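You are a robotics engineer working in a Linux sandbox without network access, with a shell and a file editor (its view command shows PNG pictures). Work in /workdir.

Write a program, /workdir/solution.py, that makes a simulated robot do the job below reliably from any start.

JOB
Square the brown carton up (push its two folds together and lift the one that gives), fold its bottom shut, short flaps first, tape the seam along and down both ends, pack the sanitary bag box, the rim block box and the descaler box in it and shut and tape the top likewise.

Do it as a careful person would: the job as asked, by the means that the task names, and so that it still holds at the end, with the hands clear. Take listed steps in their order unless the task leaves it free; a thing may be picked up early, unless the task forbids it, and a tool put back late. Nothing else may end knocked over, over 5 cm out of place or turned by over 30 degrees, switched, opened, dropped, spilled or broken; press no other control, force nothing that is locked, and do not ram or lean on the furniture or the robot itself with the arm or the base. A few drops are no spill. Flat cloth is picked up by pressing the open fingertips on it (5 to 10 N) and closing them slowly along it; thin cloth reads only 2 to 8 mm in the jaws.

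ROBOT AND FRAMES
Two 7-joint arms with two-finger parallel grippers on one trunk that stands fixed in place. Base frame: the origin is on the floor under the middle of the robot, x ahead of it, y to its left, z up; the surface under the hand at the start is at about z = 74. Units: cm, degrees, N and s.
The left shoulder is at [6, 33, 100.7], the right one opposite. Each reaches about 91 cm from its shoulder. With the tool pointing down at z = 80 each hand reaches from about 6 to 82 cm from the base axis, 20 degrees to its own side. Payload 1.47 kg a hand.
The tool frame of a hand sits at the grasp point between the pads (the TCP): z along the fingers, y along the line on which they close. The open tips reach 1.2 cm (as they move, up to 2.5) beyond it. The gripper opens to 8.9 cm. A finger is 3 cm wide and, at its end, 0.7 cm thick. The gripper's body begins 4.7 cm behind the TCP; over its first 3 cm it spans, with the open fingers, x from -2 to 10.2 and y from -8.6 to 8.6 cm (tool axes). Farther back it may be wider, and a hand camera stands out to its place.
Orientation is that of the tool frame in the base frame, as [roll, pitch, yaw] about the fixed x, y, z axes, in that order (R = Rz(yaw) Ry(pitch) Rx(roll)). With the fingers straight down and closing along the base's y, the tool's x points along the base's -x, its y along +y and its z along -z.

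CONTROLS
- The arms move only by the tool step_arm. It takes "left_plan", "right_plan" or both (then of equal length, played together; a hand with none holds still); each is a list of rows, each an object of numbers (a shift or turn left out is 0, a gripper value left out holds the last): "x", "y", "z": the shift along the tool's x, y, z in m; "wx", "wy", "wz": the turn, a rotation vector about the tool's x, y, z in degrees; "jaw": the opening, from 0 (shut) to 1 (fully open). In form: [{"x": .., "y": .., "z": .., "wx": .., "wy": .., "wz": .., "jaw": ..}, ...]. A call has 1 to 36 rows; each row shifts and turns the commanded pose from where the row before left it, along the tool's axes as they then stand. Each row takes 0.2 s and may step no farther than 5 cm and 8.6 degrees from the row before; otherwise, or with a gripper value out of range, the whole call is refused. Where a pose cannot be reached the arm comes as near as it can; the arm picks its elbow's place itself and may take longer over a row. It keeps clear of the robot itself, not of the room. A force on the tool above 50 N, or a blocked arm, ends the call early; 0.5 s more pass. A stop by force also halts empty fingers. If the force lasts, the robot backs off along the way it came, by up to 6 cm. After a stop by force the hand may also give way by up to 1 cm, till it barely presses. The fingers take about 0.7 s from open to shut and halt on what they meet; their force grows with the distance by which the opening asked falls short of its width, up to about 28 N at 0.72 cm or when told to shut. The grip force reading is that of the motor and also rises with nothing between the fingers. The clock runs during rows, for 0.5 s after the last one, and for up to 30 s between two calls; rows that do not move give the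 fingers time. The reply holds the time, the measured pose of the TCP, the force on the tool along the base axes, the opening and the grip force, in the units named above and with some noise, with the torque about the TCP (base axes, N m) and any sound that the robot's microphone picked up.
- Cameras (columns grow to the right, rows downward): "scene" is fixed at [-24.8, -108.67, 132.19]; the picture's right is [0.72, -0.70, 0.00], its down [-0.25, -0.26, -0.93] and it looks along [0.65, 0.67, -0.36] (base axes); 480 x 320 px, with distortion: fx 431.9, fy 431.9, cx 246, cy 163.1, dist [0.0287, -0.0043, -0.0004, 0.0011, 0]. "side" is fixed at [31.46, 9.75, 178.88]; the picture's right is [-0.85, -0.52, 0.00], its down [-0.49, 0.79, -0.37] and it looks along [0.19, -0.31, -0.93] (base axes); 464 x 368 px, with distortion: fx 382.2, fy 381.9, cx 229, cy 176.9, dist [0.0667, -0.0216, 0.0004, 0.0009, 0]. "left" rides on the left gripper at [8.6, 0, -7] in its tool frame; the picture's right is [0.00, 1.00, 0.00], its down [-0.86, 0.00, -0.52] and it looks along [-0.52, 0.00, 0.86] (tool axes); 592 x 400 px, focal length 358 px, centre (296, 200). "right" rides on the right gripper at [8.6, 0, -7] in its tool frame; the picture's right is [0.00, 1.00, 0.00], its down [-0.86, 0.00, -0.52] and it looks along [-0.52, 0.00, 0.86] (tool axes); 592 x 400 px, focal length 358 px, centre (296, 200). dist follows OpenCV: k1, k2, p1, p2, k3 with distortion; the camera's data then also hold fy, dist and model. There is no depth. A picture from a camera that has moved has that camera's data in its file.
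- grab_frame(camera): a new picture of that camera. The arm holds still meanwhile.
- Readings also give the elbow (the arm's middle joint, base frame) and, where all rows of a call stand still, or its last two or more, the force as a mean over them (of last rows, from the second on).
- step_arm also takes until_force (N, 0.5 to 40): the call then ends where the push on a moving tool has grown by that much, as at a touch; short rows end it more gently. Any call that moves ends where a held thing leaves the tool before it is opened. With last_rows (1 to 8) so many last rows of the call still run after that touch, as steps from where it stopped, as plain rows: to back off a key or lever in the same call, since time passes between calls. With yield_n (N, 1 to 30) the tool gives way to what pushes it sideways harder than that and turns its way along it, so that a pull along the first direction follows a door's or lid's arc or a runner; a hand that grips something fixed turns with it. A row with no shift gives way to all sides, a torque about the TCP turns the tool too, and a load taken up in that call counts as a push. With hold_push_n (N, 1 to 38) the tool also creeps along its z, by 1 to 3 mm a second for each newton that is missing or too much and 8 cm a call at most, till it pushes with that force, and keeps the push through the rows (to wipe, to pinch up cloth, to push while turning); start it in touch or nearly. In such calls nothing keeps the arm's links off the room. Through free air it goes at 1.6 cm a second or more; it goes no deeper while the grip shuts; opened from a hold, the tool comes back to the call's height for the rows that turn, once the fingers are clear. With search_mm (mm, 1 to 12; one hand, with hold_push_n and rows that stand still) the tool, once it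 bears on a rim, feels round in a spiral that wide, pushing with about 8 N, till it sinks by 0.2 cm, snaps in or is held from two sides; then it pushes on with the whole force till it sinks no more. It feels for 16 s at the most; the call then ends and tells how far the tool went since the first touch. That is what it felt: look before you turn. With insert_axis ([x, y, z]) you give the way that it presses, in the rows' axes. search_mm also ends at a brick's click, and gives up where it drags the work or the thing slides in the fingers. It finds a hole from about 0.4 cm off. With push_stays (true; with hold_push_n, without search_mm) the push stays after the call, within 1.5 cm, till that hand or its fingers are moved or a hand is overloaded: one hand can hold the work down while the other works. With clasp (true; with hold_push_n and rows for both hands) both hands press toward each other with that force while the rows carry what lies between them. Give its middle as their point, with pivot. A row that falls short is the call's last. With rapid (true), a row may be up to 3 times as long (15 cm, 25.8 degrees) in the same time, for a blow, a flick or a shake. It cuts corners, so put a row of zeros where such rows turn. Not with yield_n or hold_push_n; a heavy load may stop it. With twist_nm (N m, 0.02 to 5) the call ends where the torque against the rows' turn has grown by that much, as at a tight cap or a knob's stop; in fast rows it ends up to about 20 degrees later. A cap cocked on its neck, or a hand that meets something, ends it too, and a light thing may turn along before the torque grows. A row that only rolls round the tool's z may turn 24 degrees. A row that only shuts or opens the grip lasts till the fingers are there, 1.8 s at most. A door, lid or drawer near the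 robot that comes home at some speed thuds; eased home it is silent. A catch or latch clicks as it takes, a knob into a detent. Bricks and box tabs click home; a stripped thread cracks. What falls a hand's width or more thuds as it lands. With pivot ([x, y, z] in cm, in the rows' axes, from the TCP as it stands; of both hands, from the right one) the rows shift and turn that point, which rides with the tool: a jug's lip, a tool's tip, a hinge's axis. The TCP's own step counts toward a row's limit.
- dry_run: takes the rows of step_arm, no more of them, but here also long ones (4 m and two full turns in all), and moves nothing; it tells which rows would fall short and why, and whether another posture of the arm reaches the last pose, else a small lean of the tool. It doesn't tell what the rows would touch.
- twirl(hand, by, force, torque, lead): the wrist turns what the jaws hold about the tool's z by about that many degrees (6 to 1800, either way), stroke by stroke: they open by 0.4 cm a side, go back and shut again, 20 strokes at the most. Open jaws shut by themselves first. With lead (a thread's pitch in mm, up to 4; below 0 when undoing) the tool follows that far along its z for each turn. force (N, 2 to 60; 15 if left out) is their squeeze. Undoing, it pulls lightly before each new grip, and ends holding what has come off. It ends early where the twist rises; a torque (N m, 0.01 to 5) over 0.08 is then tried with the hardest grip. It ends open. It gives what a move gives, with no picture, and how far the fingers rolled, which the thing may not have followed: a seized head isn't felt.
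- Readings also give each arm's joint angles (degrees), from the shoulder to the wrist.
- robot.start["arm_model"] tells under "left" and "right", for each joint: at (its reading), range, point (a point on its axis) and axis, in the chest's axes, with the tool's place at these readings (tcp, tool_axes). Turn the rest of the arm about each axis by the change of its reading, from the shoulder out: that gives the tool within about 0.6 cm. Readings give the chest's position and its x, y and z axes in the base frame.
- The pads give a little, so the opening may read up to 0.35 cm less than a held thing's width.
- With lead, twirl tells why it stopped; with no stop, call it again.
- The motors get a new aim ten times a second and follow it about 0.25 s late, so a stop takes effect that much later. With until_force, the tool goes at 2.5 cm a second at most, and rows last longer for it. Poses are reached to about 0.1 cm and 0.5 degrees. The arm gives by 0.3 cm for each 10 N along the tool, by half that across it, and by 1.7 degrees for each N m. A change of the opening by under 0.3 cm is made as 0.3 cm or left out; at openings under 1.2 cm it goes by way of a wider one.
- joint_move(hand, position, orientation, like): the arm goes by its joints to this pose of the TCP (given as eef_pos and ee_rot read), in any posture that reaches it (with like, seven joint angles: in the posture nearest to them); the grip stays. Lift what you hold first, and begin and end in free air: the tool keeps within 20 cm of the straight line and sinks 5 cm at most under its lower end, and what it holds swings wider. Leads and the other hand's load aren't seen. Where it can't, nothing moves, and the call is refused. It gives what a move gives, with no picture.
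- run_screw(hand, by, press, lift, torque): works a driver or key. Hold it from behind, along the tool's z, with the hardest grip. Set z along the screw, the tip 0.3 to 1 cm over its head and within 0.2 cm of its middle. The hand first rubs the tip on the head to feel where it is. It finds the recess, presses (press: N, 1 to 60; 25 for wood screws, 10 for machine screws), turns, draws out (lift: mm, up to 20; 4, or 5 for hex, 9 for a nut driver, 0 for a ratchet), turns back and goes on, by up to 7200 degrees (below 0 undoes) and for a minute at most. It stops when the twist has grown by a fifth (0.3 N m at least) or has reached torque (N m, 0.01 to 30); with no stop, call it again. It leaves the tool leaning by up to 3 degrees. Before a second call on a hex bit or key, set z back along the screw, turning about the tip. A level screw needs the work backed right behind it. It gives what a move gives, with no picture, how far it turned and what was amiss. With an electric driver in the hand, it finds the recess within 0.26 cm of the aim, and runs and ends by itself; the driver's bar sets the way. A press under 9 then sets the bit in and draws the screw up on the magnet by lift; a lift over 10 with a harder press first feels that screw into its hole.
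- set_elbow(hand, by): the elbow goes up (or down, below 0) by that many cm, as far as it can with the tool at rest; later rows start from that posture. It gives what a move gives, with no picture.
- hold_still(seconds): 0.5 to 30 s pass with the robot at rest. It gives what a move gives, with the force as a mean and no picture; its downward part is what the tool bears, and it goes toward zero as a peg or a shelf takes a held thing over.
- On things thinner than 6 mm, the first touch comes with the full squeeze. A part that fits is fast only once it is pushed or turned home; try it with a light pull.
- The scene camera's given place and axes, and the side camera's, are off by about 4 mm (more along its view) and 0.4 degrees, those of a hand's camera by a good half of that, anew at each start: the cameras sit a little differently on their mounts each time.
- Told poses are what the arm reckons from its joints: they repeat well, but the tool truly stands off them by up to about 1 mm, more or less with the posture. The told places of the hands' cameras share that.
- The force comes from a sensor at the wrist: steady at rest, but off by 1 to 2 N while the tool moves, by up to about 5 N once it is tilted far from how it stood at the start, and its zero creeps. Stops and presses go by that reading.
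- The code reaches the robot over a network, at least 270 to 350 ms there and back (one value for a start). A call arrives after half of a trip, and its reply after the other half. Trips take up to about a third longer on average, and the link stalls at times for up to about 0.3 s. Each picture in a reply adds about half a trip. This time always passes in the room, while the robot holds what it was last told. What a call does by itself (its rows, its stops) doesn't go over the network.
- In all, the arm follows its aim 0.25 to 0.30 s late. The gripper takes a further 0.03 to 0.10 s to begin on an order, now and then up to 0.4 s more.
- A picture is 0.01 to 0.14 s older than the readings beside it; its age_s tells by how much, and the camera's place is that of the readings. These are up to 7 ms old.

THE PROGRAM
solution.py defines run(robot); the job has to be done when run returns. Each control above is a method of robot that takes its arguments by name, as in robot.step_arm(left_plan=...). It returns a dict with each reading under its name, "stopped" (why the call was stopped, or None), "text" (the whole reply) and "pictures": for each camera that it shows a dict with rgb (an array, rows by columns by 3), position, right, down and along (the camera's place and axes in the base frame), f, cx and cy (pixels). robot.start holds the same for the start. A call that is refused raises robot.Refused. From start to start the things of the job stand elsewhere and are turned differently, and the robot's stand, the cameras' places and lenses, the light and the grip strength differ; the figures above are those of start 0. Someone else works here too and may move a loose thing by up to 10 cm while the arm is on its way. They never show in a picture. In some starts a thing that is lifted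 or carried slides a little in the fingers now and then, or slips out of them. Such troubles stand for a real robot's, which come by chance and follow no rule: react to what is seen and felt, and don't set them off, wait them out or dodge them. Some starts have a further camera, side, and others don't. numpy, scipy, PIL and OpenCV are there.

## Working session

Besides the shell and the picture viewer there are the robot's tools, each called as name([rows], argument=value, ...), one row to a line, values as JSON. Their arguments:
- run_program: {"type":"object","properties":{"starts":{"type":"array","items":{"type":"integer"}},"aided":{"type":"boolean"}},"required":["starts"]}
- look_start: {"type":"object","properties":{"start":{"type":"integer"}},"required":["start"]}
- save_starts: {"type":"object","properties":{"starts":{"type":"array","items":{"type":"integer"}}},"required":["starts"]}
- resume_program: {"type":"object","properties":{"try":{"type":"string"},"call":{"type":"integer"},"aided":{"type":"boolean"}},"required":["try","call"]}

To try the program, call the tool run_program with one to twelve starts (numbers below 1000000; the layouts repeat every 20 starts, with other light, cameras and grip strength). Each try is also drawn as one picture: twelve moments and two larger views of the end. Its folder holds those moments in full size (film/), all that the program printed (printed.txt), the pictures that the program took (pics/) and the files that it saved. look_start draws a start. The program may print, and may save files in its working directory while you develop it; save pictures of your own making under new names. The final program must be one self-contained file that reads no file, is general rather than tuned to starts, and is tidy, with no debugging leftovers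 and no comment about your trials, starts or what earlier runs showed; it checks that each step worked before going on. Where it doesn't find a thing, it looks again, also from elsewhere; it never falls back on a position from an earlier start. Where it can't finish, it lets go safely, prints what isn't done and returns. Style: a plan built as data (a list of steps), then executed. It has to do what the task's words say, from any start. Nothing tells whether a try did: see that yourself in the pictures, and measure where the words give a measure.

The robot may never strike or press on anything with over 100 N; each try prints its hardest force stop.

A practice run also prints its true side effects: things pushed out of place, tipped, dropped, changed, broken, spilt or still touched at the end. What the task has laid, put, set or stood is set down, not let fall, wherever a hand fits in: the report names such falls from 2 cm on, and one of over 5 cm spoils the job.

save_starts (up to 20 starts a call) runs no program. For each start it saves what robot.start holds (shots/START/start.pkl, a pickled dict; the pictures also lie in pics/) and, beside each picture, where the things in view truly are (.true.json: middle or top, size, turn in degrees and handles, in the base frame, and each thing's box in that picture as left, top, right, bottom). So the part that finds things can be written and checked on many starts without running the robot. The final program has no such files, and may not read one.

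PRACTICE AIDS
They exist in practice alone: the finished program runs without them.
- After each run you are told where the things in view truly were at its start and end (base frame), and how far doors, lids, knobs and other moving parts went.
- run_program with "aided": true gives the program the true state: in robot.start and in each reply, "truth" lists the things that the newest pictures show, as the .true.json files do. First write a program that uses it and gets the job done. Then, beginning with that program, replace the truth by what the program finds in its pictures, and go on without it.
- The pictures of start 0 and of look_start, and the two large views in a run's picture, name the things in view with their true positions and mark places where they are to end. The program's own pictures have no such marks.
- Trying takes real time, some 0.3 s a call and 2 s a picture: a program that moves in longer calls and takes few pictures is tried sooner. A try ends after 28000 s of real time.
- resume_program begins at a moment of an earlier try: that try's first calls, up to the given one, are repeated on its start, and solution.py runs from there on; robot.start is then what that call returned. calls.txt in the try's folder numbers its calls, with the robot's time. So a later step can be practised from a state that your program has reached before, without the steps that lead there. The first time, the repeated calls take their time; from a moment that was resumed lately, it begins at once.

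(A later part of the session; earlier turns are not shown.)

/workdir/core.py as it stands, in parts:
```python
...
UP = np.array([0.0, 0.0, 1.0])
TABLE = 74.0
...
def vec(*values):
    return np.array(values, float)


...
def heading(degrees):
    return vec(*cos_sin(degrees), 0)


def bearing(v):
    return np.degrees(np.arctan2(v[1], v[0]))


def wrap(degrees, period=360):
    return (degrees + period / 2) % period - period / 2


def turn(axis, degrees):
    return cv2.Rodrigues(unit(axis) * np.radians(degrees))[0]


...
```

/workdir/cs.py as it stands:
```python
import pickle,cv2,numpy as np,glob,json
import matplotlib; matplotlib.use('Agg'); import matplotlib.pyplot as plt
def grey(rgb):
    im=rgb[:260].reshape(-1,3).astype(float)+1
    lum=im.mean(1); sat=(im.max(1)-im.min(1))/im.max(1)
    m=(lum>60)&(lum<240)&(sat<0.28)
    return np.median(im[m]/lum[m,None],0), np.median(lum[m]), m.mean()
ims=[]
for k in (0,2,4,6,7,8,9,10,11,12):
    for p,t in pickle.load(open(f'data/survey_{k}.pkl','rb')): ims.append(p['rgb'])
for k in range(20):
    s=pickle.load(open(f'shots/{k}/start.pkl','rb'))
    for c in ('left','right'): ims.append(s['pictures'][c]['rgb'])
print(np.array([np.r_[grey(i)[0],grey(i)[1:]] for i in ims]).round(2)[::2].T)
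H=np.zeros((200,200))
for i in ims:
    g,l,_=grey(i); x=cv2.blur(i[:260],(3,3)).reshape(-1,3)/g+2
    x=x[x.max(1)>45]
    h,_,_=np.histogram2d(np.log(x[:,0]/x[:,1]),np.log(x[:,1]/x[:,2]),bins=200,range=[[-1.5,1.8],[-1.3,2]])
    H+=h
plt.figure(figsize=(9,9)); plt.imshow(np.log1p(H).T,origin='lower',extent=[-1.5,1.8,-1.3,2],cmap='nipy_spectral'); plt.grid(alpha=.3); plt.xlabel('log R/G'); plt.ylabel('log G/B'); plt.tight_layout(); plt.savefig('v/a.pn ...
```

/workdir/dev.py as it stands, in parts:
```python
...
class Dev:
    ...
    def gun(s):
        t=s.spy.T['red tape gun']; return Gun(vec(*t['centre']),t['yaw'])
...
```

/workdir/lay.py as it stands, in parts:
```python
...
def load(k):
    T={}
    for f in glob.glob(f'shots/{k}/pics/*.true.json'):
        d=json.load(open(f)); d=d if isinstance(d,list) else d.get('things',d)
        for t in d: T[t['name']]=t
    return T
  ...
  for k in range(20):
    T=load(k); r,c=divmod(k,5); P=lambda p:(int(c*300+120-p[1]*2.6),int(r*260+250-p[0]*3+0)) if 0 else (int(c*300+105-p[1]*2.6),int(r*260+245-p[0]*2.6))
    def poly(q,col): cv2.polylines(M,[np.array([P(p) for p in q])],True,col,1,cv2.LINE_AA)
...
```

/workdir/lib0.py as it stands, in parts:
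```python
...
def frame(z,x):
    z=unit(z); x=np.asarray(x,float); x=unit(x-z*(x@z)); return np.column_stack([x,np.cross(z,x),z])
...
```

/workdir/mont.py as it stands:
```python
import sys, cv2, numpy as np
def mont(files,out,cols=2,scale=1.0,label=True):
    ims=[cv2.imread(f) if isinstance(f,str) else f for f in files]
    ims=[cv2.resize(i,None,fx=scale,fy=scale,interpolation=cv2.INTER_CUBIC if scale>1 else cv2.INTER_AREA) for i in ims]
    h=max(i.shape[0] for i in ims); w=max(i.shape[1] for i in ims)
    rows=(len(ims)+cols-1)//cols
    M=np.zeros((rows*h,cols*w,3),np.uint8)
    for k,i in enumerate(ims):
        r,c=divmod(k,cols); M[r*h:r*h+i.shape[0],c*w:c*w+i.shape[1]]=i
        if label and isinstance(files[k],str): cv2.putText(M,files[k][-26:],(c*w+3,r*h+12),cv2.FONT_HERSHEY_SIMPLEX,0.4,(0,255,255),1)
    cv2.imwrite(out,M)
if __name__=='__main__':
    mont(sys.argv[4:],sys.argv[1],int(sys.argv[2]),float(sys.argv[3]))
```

View /workdir/v/a.png

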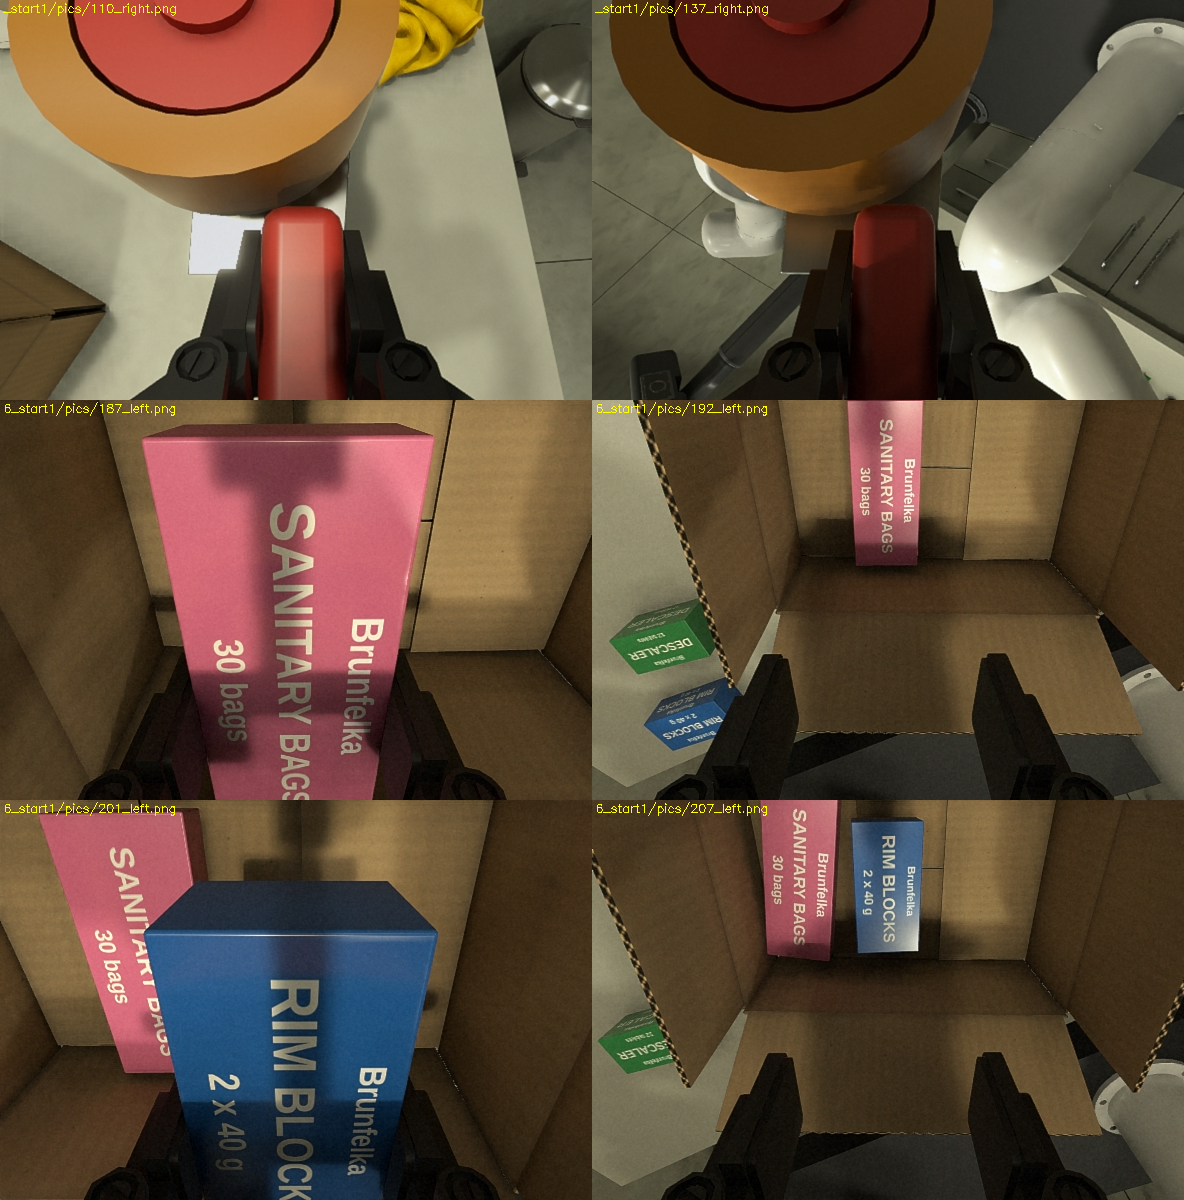

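```bash
cd /workdir && rm v/a.png; sed -i '/matplotlib/d; /^plt/d' cs.py && cat >> cs.py <<'E'
I=cv2.applyColorMap((np.log1p(H).T[::-1]/np.log1p(H).max()*255).astype(np.uint8),cv2.COLORMAP_TURBO); I=cv2.resize(I,(660,660),interpolation=0)
for v in np.arange(-1.5,2,.5):
    x=int((v+1.5)*200); y=int(660-(v+1.3)*200); cv2.line(I,(x,0),(x,660),(200,200,200),1); cv2.line(I,(0,y),(660,y),(200,200,200),1); cv2.putText(I,str(v),(x+2,655),0,.4,(255,255,255)); cv2.putText(I,str(v),(2,y-2),0,.4,(255,255,255))
cv2.imwrite('v/a.png',I)
E
python3 cs.py
```

```text
[[  1.04   1.02   1.02   1.07   1.04   1.07   1.09   1.09   1.07   1.08
    1.04   1.1    1.02   1.02   1.02   1.06   1.07   1.04   1.07   1.1
    1.1    1.07   1.08   1.09   1.04   1.09   1.06   1.07   1.06   1.09]
 [  1.05   1.06   1.05   1.05   1.05   1.04   1.04   1.05   1.05   1.06
    1.05   1.06   1.06   1.06   1.05   1.05   1.05   1.05   1.04   1.04
    1.05   1.05   1.06   1.04   1.04   1.06   1.04   1.04   1.05   1.04]
 [  0.91   0.92   0.93   0.89   0.91   0.89   0.87   0.86   0.89   0.86
    0.91   0.84   0.92   0.93   0.93   0.89   0.88   0.91   0.89   0.86
    0.85   0.88   0.86   0.88   0.92   0.85   0.9    0.89   0.9    0.87]
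 [141.67 164.33 124.33 131.67 143.   149.33 143.67 113.67 146.   136.67
  130.33 112.33 132.   123.33 122.   119.67 120.   152.   126.   123.67
  104.33 148.67 132.33 122.67 144.33 155.   144.33 114.33 129.   124.  ]
 [  0.7    0.69   0.68   0.66   0.68   0.63   0.71   0.49   0.71   0.64
    0.66   0.6    0.81   0.76   0.76   0.69   0.72   0.79   0.7    0.73
    0.56   0.74   0.81   0.72   0.85   0.61   0.62   0.58   0.7    0.83]]
```

View /workdir/v/a.png

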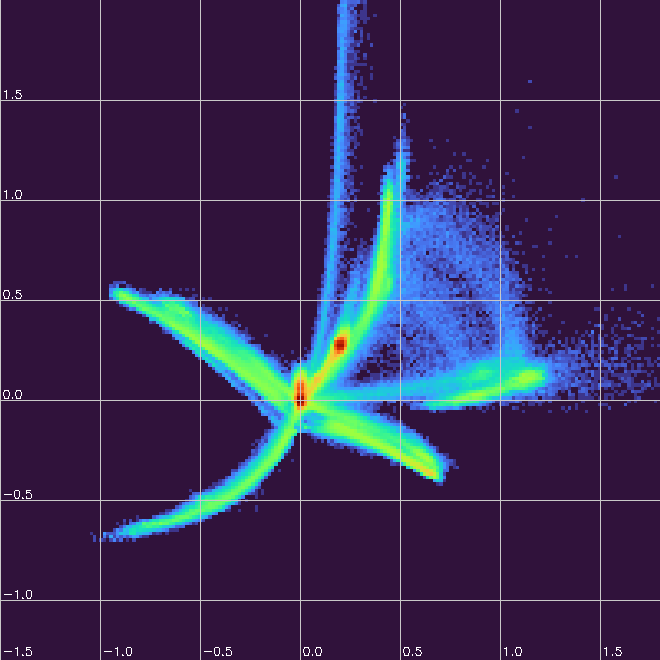

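```bash
cd /workdir
cat > vis.py <<'E'


# ---------------------------------------------------------------- seeing

# Each colour's range of hue, and the tint from which on it counts.
COLOURS = {'brown': (25, 73, 0.17), 'tape': (45, 73, 0.52), 'red': (-8, 28, 0.45), 'gun': (-8, 73, 0.5),
           'pink': (-65, -8, 0.3), 'green': (115, 175, 0.3), 'blue': (-165, -100, 0.3)}


def table_grey(rgb):
    """The colour that a camera gives to the grey table."""
    pixels = rgb[:260].reshape(-1, 3) + 1.0
    high, low = pixels.max(1), pixels.min(1)
    grey = pixels[(low > 0.7 * high) & (low > 50) & (high < 250)]
    return np.median(grey / grey.mean(1, keepdims=True), 0)


class View:
    """A hand camera's picture, with each pixel's hue and tint against the table's grey."""

    def __init__(self, picture, grey):
        self.place, self.focus = vec(*picture['position']), picture['f']
        self.frame = np.array([picture['right'], picture['down'], picture['along']], float)
        self.centre = vec(picture['cx'] - 0.5, picture['cy'] - 0.5)
        red, green, blue = cv2.split(cv2.GaussianBlur(picture['rgb'] / grey, (0, 0), 0.8) + 3)
        warm, yellow = np.log(red / green), np.log(green / blue)
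        self.hue, self.tint = np.degrees(np.arctan2(yellow, warm)), np.hypot(warm, yellow)
        self.known = (np.maximum(np.maximum(red, green), blue) > 40).astype(np.uint8)
        self.maps = {}

    def project(self, points):
        local = (points - self.place) @ self.frame.T
        return self.centre + self.focus * local[:, :2] / np.maximum(local[:, 2:], 1.0)

    def ground(self, pixels, height):
        """Where the rays through the pixels meet the level of that height over the table."""
        rays = np.c_[(pixels - self.centre) / self.focus, np.ones(len(pixels))] @ self.frame
        return self.place + rays * (TABLE + height - self.place[2]) / rays[:, 2:]

    def outline(self, bodies):
        """The pixels that convex bodies, each given by its corners, cover."""
        mask = np.zeros_like(self.known)
        for corners in bodies:
            cv2.fillConvexPoly(mask, cv2.convexHull((self.project(corners) * 16).astype(np.int32)), 1, shift=4)
        return mask

    def hide(self, bodies):
        self.known[self.outline(bodies) > 0] = 0

    def evidence(self, colour):
        """From 1 where a pixel has the colour to -1 where it has not; 0 where it tells nothing."""
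        if colour not in self.maps:
            first, last, tint = COLOURS[colour]
            strength = np.where((self.hue > first) & (self.hue < last), np.clip(2.5 * (self.tint / tint - 1), -1, 1), -1)
            self.maps[colour] = (strength * self.known).astype(np.float32)
        return self.maps[colour]

    def patch(self, colour, height):
        """The colour's largest patch, as points at that height over the table."""
        mask = cv2.morphologyEx((self.evidence(colour) > 0).astype(np.uint8), cv2.MORPH_CLOSE, np.ones((5, 5)))
        count, labels, stats, _ = cv2.connectedComponentsWithStats(cv2.erode(mask, np.ones((3, 3))))
        if count < 2 or stats[1:, 4].max() < 150:
            return np.zeros((0, 3))
        return self.ground(np.argwhere(labels == 1 + stats[1:, 4].argmax())[:, ::-1], height)


def support(views, thing):
    """How much the views speak for the thing being as it is given."""
    return sum(cv2.sumElems(cv2.copyTo(view.evidence(colour), view.outline(bodies)))[0]
               for colour, bodies in thing.bodies().items() for view in views)


def agreement(views, thing):
    """The share of the thing's outline that is filled with its colour, less what spills out around it."""
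    area = miss = 0
    for colour, bodies in thing.bodies().items():
        for view in views:
            inside, evidence = view.outline(bodies), view.evidence(colour)
            around = cv2.dilate(inside, np.ones((21, 21))) > inside
            filled = cv2.morphologyEx(evidence, cv2.MORPH_CLOSE, np.ones((9, 9)))
            area += np.count_nonzero(inside & view.known)
            miss += np.count_nonzero(filled[inside > 0] < 0) + np.count_nonzero(evidence[around] > 0)
    return 1 - miss / area if area > 300 else 0.0


def fit(views, make, guess, spread, rounds=None):
    """The thing make(*values) that the views support best, sought around a guess."""
    guess, spread = vec(*guess), vec(*spread)
    random, mean, scatter = np.random.default_rng(0), np.zeros(len(guess)), np.eye(len(guess))
    for _ in range(rounds or 12 + 5 * len(guess)):
        tries = random.multivariate_normal(mean, scatter, 32)
        scores = [support(views, make(*guess + spread * t)) - 10 * t @ t for t in tries]
        best = tries[np.argsort(scores)[-8:]]
        scatter = 0.6 * scatter + 0.4 * (best - mean).T @ (best - mean) / len(best)
        mean = best.mean(0)
    thing = make(*guess + spread * mean)
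    thing.agreement = agreement(views, thing)
    return thing
E
cat > things.py <<'E'


# ---------------------------------------------------------------- the things

def cuboid(middle, frame, size):
    return middle + (CORNERS * size / 2) @ frame.T


def disc(middle, frame, radius):
    return middle + radius * CIRCLE @ frame.T


CORNERS = np.array([(x, y, z) for x in (-1, 1) for y in (-1, 1) for z in (-1, 1)], float)
CIRCLE = np.array([heading(a) for a in range(0, 360, 12)])


class Flat:
    """The carton while it lies flat: e runs from its left fold to its right one."""

    SIZE = vec(41.5, 27.2, 1.2)

    def __init__(self, x, y, yaw):
        self.middle, self.yaw, self.e = vec(x, y, TABLE + 0.6), yaw, heading(yaw)

    def bodies(self):
        return {'brown': [cuboid(self.middle, turn(UP, self.yaw), self.SIZE)]}


class Good:
    """A small box: its length, width and height as it lies."""

    def __init__(self, colour, size, middle, frame):
        self.colour, self.size, self.middle, self.frame = colour, vec(*size), middle, frame

    def bodies(self):
        return {self.colour: [cuboid(self.middle, self.frame, self.size)]}


class Gun:
    """The tape gun. Its own axes run from handle to roller, to its left, and up as it lies."""

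    ROLLER, HUB = vec(14.15, -5.05, 0), vec(3.65, 0.8, 2.8)
    P = [3.75, 5.45, -8.8, 13.0, -1.8, 2.0, 3.0, 3.65, 0.8]

    def __init__(self, middle, frame):
        self.middle, self.frame = middle, frame

    def point(self, local):
        return self.middle + self.frame @ local

    def bodies(self):
        P = self.P; hub = vec(P[7], P[8], 2.8)
        handle = cuboid(self.point(vec(P[2], P[4], 0)), self.frame, vec(P[3], P[5], P[6]))
        roll = np.vstack([disc(self.point(hub - depth * UP), self.frame, P[1]) for depth in (0, 4.8)])
        return {'red': [handle, disc(self.point(hub), self.frame, P[0])], 'gun': [handle, roll]}
E
cat > vt.py <<'E'
import pickle,time
exec(open('core.py').read()); exec(open('things.py').read()); exec(open('vis.py').read())
np.set_printoptions(precision=2,suppress=True,linewidth=170)
G={'sanitary bag box':('pink',(13,5.5,2.8)),'rim block box':('blue',(10,5.2,4)),'descaler box':('green',(8.5,4.6,4.6))}
for k in (0,2,4,6,7,8,9,10,11,12):
    d=pickle.load(open(f'data/survey_{k}.pkl','rb')); V=[View(p,table_grey(p['rgb'])) for p,t in d]
    T={t['name']:t for p,tt in d for t in tt}
    m=(vec(*T['brown carton']['centre'])+vec(*T['brown carton back wall']['centre']))/2; yaw=T['brown carton']['yaw']; e=heading(yaw); B=np.array([e,np.cross(UP,e)])
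    t0=time.time(); out=f'{k:2d} '
    for vv in (V[:1],V[1:],V):
        f=fit(vv,Flat,(m[0]+2,m[1]-2,yaw+8),(3,3,10)); out+=f'{B@(f.middle-m)} {f.yaw-yaw:.1f} a{f.agreement:.2f} | '
    out+=f'{time.time()-t0:.1f}s '
    for n,(c,s) in G.items():
        g=T[n]; f=fit(V[:1],lambda x,y,a:Good(c,s,vec(x,y,TABLE+s[2]/2),turn(UP,a)),(g['centre'][0]+1,g['centre'][1],g['yaw']+10),(1.5,1.5,15))
        out+=f"{(f.middle-g['centre'])[:2]} {wrap(bearing(f.frame[:,0])-g['yaw']):.0f} a{f.agreement:.2f} "
    g=T['red tape gun']; f=fit(V[1:],lambda x,y,a:Gun(vec(x,y,76.9),turn(UP,a)),(g['centre'][0]+1,g['centre'][1],g['yaw']+10),(1.5,1.5,15))
    out+=f"gun {(f.middle-g['centre'])[:2]} {wrap(bearing(f.frame[:,0])-g['yaw']):.1f} a{f.agreement:.2f} "
    print(out)
E
python3 vt.py; nproc
```

```text
2Traceback (most recent call last):
  File "/workdir/vt.py", line 8, in <module>
    m=(vec(*T['brown carton']['centre'])+vec(*T['brown carton back wall']['centre']))/2; yaw=T['brown carton']['yaw']; e=heading(yaw); B=np.array([e,np.cross(UP,e)])
                                              ~^^^^^^^^^^^^^^^^^^^^^^^^^^
KeyError: 'brown carton back wall'
```

```bash
cd /workdir && python3 - <<'E'
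s=open('vt.py').read()
s=s.replace("T={t['name']:t for p,tt in d for t in tt}","T=load(k)").replace("import pickle,time","import pickle,time\nfrom lay import load")
open('vt.py','w').write(s)
E
python3 vt.py
```

```text
Traceback (most recent call last):
  File "/workdir/vt.py", line 17, in <module>
    g=T['red tape gun']; f=fit(V[1:],lambda x,y,a:Gun(vec(x,y,76.9),turn(UP,a)),(g['centre'][0]+1,g['centre'][1],g['yaw']+10),(1.5,1.5,15))
      ~^^^^^^^^^^^^^^^^
KeyError: 'red tape gun'
```

```bash
cd /workdir && sed -i "s/T=load(k)/T={**load(k),**{t['name']:t for p,tt in d for t in tt}}/" vt.py && python3 vt.py
```

```text
Traceback (most recent call last):
  File "/workdir/vt.py", line 17, in <module>
    g=T['red tape gun']; f=fit(V[1:],lambda x,y,a:Gun(vec(x,y,76.9),turn(UP,a)),(g['centre'][0]+1,g['centre'][1],g['yaw']+10),(1.5,1.5,15))
      ~^^^^^^^^^^^^^^^^
KeyError: 'red tape gun'
```

```bash
cd /workdir && python3 - <<'E'
import pickle
from lay import load
for k in (0,2,4):
    d=pickle.load(open(f'data/survey_{k}.pkl','rb')); print(k,[[t['name'] for t in tt if 'carton' not in t['name']] for p,tt in d])
print([k for k in range(20) if 'red tape gun' not in load(k)])
print([(k,[n for n in load(k) if 'gun' in n]) for k in range(20)])
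E
head -c 1500 runs/038_start0/printed.txt
```

```text
0 [['sanitary bag box', 'rim block box', 'descaler box'], ['sanitary bag box', 'rim block box', 'descaler box']]
2 [['sanitary bag box', 'rim block box', 'descaler box'], ['sanitary bag box', 'rim block box', 'descaler box']]
4 [['sanitary bag box', 'rim block box', 'descaler box'], ['sanitary bag box', 'rim block box', 'descaler box']]
[0, 2, 4, 6, 7, 8, 9, 10, 11, 12, 13, 14, 15, 16, 18]
[(0, []), (1, ['red tape gun']), (2, []), (3, ['red tape gun']), (4, []), (5, ['red tape gun']), (6, []), (7, []), (8, []), (9, []), (10, []), (11, []), (12, []), (13, []), (14, []), (15, []), (16, []), (17, ['red tape gun']), (18, []), (19, ['red tape gun'])]
[  8. -23.  16. 106.   3.  76.  25.] [ 35. -25. -27. 102. -17.  82.   8.]
```

```bash
cd /workdir && python3 - <<'E'
s=open('vt.py').read()
i=s.index("    g=T['red tape gun']")
s=s[:i]+'''    c=V[1].patch('gun',5).mean(0)
    f=fit(V[1:],lambda x,y,a:Gun(vec(x,y,76.9),turn(UP,a)),(c[0],c[1],0),(2.5,1.5,15))
    out+=f"gun {f.middle[:2]} {bearing(f.frame[:,0]):.1f} a{f.agreement:.2f} "
    def mk(*p):
        g=Gun(f.middle,f.frame); g.P=p; return g
    PP.append(fit(V[1:],mk,Gun.P,[.2]*9).P)
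    print(out)
print(np.mean(PP,0),np.std(PP,0))
'''
s=s.replace("for k in (0,","PP=[]\nfor k in (0,")
open('vt.py','w').write(s)
E
python3 vt.py
```

```text
 0 [ 0.87 -0.13] 0.4 a0.98 | [ 0.1  -0.03] 0.4 a0.97 | [ 0.49 -0.07] 0.4 a0.97 | 0.3s [ 0.21 -0.08] -0 a0.99 [-0.06 -0.15] -0 a0.95 [-0.02 -0.07] -0 a0.96 gun [ 55.68 -52.64] -7.7 a0.86 
 2 [ 0.26 -0.74] -0.2 a0.96 | [-0.65  0.17] 0.2 a0.97 | [-0.01  0.  ] -0.2 a0.94 | 0.3s [-0.51 -0.15] -0 a0.96 [-0.56  0.12] 1 a0.95 [-0.5   0.06] -0 a0.92 gun [ 45.56 -47.27] 1.9 a0.85 
 4 [ 0.67 -0.04] 0.1 a0.99 | [0.17 0.04] 0.2 a0.97 | [0.48 0.02] 0.1 a0.97 | 0.3s [-0.01  0.1 ] -1 a0.97 [ 0.04 -0.04] 0 a0.82 [-0.09  0.05] 1 a0.93 gun [ 46.01 -52.15] 8.6 a0.87 
 6 [0.01 0.28] 0.6 a0.98 | [0.57 0.1 ] 0.2 a0.96 | [0.1  0.12] 0.0 a0.96 | 0.3s [0.3 0.5] -1 a0.79 [0.06 0.53] 2 a0.94 [0.24 0.55] 2 a0.78 gun [ 50.43 -57.76] 1.7 a0.85 
 7 [ 0.74 -0.35] 0.3 a0.98 | [0.64 0.07] -0.4 a0.96 | [ 0.69 -0.04] -0.5 a0.96 | 0.3s [-0.31 -0.15] 0 a0.98 [-0.45 -0.24] 2 a0.87 [-0.35 -0.02] 4 a0.67 gun [ 49.95 -52.1 ] -7.1 a0.85 
 8 [-0.47 -0.08] 0.6 a0.95 | [-0.14  0.08] 0.4 a0.96 | [-0.29  0.05] 0.4 a0.96 | 0.3s [0.12 0.79] 1 a0.95 [-0.01  0.71] 1 a0.95 [0.04 0.7 ] -0 a0.97 gun [ 55.56 -47.86] 1.8 a0.85 
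 9 [ 0.67 -0.01] 0.3 a0.98 | [ 0.53 -0.16] 0.2 a0.97 | [ 0.61 -0.11] 0.4 a0.97 | 0.3s [0.01 0.13] -1 a0.89 [-0.23  0.03] 1 a0.75 [-0.11  0.1 ] -0 a0.18 gun [ 52.09 -60.01] -4.6 a0.86 
10 [ 0.57 -0.12] 0.5 a0.98 | [ 0.48 -0.44] 0.5 a0.96 | [ 0.58 -0.3 ] 0.2 a0.96 | 0.3s [-0.08  0.04] 0 a0.78 [-0.06 -0.08] 0 a0.90 [-0.18  0.87] -0 a0.42 gun [ 55.12 -57.66] 1.6 a0.85 
11 [ 0.19 -0.21] -0.0 a0.98 | [-0.27  0.08] 0.5 a0.96 | [ 0.02 -0.01] 0.5 a0.96 | 0.3s [-0.25  0.32] 0 a0.71 [-0.14  0.26] 1 a0.91 [-0.24  0.22] 0 a0.95 gun [ 45.52 -55.37] -6.8 a0.85 
12 [0.3  0.15] 0.0 a0.95 | [-1.27  0.3 ] -0.1 a0.99 | [-0.72  0.23] 0.1 a0.96 | 0.3s [ 0.37 -0.18] 0 a0.96 [ 0.35 -0.03] -1 a0.94 [ 0.34 -0.08] 0 a0.95 gun [ 50.71 -42.18] 1.2 a0.81 
[ 3.59  5.09 -8.75 12.8  -1.8   1.67  2.89  3.73  0.68] [0.04 0.04 0.05 0.05 0.05 0.05 0.03 0.04 0.07]
```

```bash
cd /workdir && cat > vt2.py <<'E'
import pickle
exec(open('core.py').read()); exec(open('things.py').read()); exec(open('vis.py').read())
from mont import mont
ims=[]
for k in (9,10,7,11,6):
    p,t=pickle.load(open(f'data/survey_{k}.pkl','rb'))[0]; v=View(p,table_grey(p['rgb']))
    E=np.dstack([(v.evidence(c)+1)*127 for c in ('blue','green','pink')]).astype(np.uint8)
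    ims.append(np.vstack([p['rgb'][:300,130:370,::-1],E[:300,130:370]]))
mont(ims,'v/a.png',5,1)
E
python3 vt2.py
```

```text
(no output)
```

View /workdir/v/a.png

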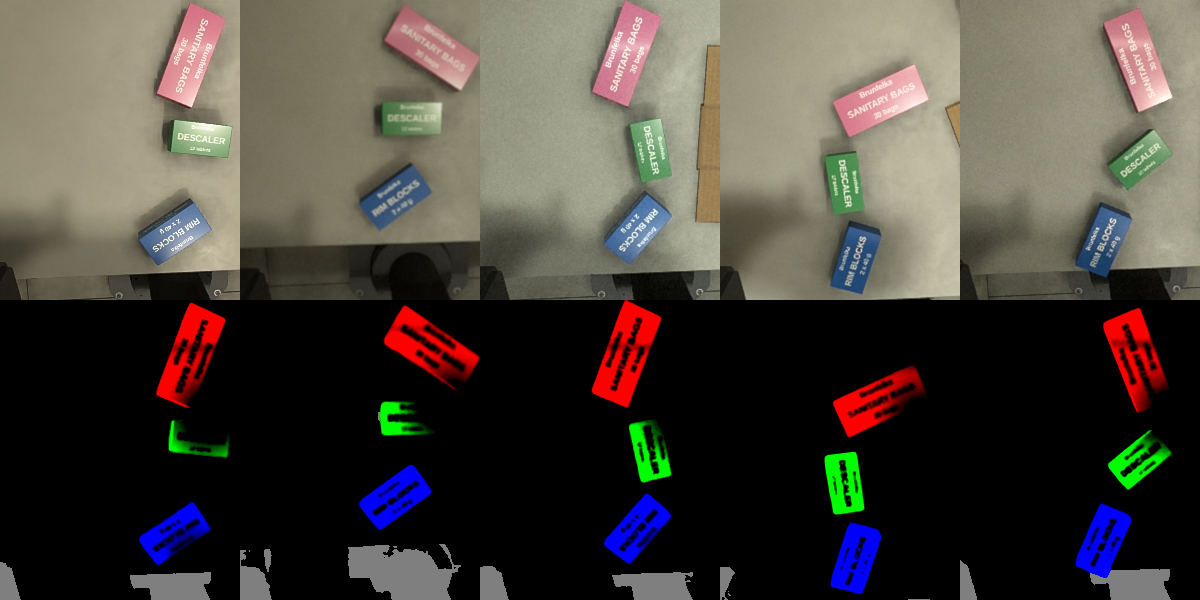

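```bash
cd /workdir && python3 - <<'E'
s=open('vis.py').read()
s=s.replace('''# Each colour's range of hue, and the tint from which on it counts.
COLOURS = {'brown': (25, 73, 0.17), 'tape': (45, 73, 0.52), 'red': (-8, 28, 0.45), 'gun': (-8, 73, 0.5),
           'pink': (-65, -8, 0.3), 'green': (115, 175, 0.3), 'blue': (-165, -100, 0.3)}''','''# Each colour's range of hue, and the tint from which on it counts where it is pale and where it is deep.
COLOURS = {'brown': (25, 73, 0.14, 0.18), 'tape': (45, 73, 0.52, 0.52), 'red': (-8, 30, 0.2, 0.5),
           'gun': (-8, 73, 0.42, 0.45), 'pink': (-70, -8, 0.11, 0.4), 'green': (120, 185, 0.12, 0.4),
           'blue': (-165, -100, 0.15, 0.4)}''')
s=s.replace('''            first, last, tint = COLOURS[colour]
            strength = np.where((self.hue > first) & (self.hue < last), np.clip(2.5 * (self.tint / tint - 1), -1, 1), -1)
            self.maps[colour] = (strength * self.known).astype(np.float32)''','''            first, last, pale, deep = COLOURS[colour]
            tint = self.tint * ((self.hue > first) & (self.hue < last))
            edge = np.clip(0.5 * cv2.dilate(tint, np.ones((7, 7))), pale, deep)
            self.maps[colour] = (np.clip(2 * (tint / edge - 1), -1, 1) * self.known).astype(np.float32)''')
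open('vis.py','w').write(s)
s=open('things.py').read()
s=s.replace("P = [3.75, 5.45, -8.8, 13.0, -1.8, 2.0, 3.0, 3.65, 0.8]","P = [3.6, 5.1, -8.75, 12.8, -1.8, 1.7, 2.9, 3.7, 0.7]")
open('things.py','w').write(s)
E
python3 vt.py | cut -c70-; python3 vt2.py; python3 - <<'E'
import json
from lay import load
for k in (1,3,5,17,19): print(load(k)['red tape gun'])
E
```

```text
0.4 a0.97 | 0.3s [ 0.2  -0.09] -0 a0.98 [-0.05 -0.17] -0 a0.94 [-0.02 -0.17] -0 a0.96 gun [ 55.72 -52.63] -7.6 a0.94 
 -0.3 a0.94 | 0.3s [-0.51 -0.16] -0 a0.96 [-0.5   0.11] 1 a0.92 [-0.47  0.04] -1 a0.89 gun [ 45.6  -47.31] 1.1 a0.94 
a0.97 | 0.3s [0.02 0.05] -0 a0.98 [ 0.11 -0.01] -0 a0.90 [-0.08  0.03] 1 a0.89 gun [ 45.96 -52.17] 8.4 a0.95 
a0.97 | 0.3s [0.24 0.42] -0 a0.97 [0.08 0.54] 2 a0.93 [0.29 0.51] -1 a0.91 gun [ 50.44 -57.88] 0.9 a0.94 
0.5 a0.96 | 0.3s [-0.35 -0.15] -0 a0.98 [-0.47 -0.28] 1 a0.89 [-0.22 -0.18] 1 a0.94 gun [ 49.99 -52.16] -7.4 a0.94 
0.3 a0.96 | 0.4s [0.13 0.72] 0 a0.95 [-0.05  0.74] 2 a0.93 [0.06 0.66] 0 a0.96 gun [ 55.52 -47.92] 1.0 a0.94 
3 a0.97 | 0.3s [-0.04  0.1 ] -0 a0.98 [-0.19  0.  ] 1 a0.86 [-0.04  0.02] -1 a0.82 gun [ 52.18 -60.03] -4.8 a0.94 
2 a0.96 | 0.3s [-0.08 -0.02] -0 a0.96 [-0.07 -0.09] 0 a0.89 [-0.13  0.1 ] -1 a0.83 gun [ 55.22 -57.71] 1.5 a0.95 
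 0.4 a0.97 | 0.3s [-0.23  0.24] 0 a0.99 [-0.06  0.24] 2 a0.89 [-0.23  0.2 ] 0 a0.92 gun [ 45.57 -55.41] -7.4 a0.94 
0.0 a0.96 | 0.3s [ 0.37 -0.16] 0 a0.96 [ 0.39 -0.1 ] -0 a0.93 [ 0.35 -0.08] 1 a0.91 gun [ 50.71 -42.17] 1.2 a0.90 
04 0.05 0.03 0.03 0.03 0.02 0.03]
{'name': 'red tape gun', 'centre': [50.7, -53.5, 76.9], 'size': [30.7, 12.5, 5.8], 'yaw': -4.0, 'tilt': 0, 'foot_top_z': [74.0, 79.8], 'handles': [[41.3, -54.6, 76.9]]}
{'name': 'red tape gun', 'centre': [46.8, -52.1, 76.9], 'size': [30.7, 12.5, 5.8], 'yaw': 6.0, 'tilt': 0, 'foot_top_z': [74.0, 79.8], 'handles': [[37.7, -54.7, 76.9]]}
{'name': 'red tape gun', 'centre': [51.1, -49.4, 76.9], 'size': [30.7, 12.5, 5.8], 'yaw': -5.0, 'tilt': 0, 'foot_top_z': [74.0, 79.8], 'handles': [[41.6, -50.2, 76.9]]}
{'name': 'red tape gun', 'centre': [45.5, -52.9, 76.9], 'size': [30.7, 12.5, 5.8], 'yaw': 0.0, 'tilt': 0, 'foot_top_z': [74.0, 79.8], 'handles': [[36.1, -54.7, 76.9]]}
{'name': 'red tape gun', 'centre': [48.0, -51.3, 76.9], 'size': [30.7, 12.5, 5.8], 'yaw': 3.0, 'tilt': 0, 'foot_top_z': [74.0, 79.8], 'handles': [[38.8, -53.5, 76.9]]}
```

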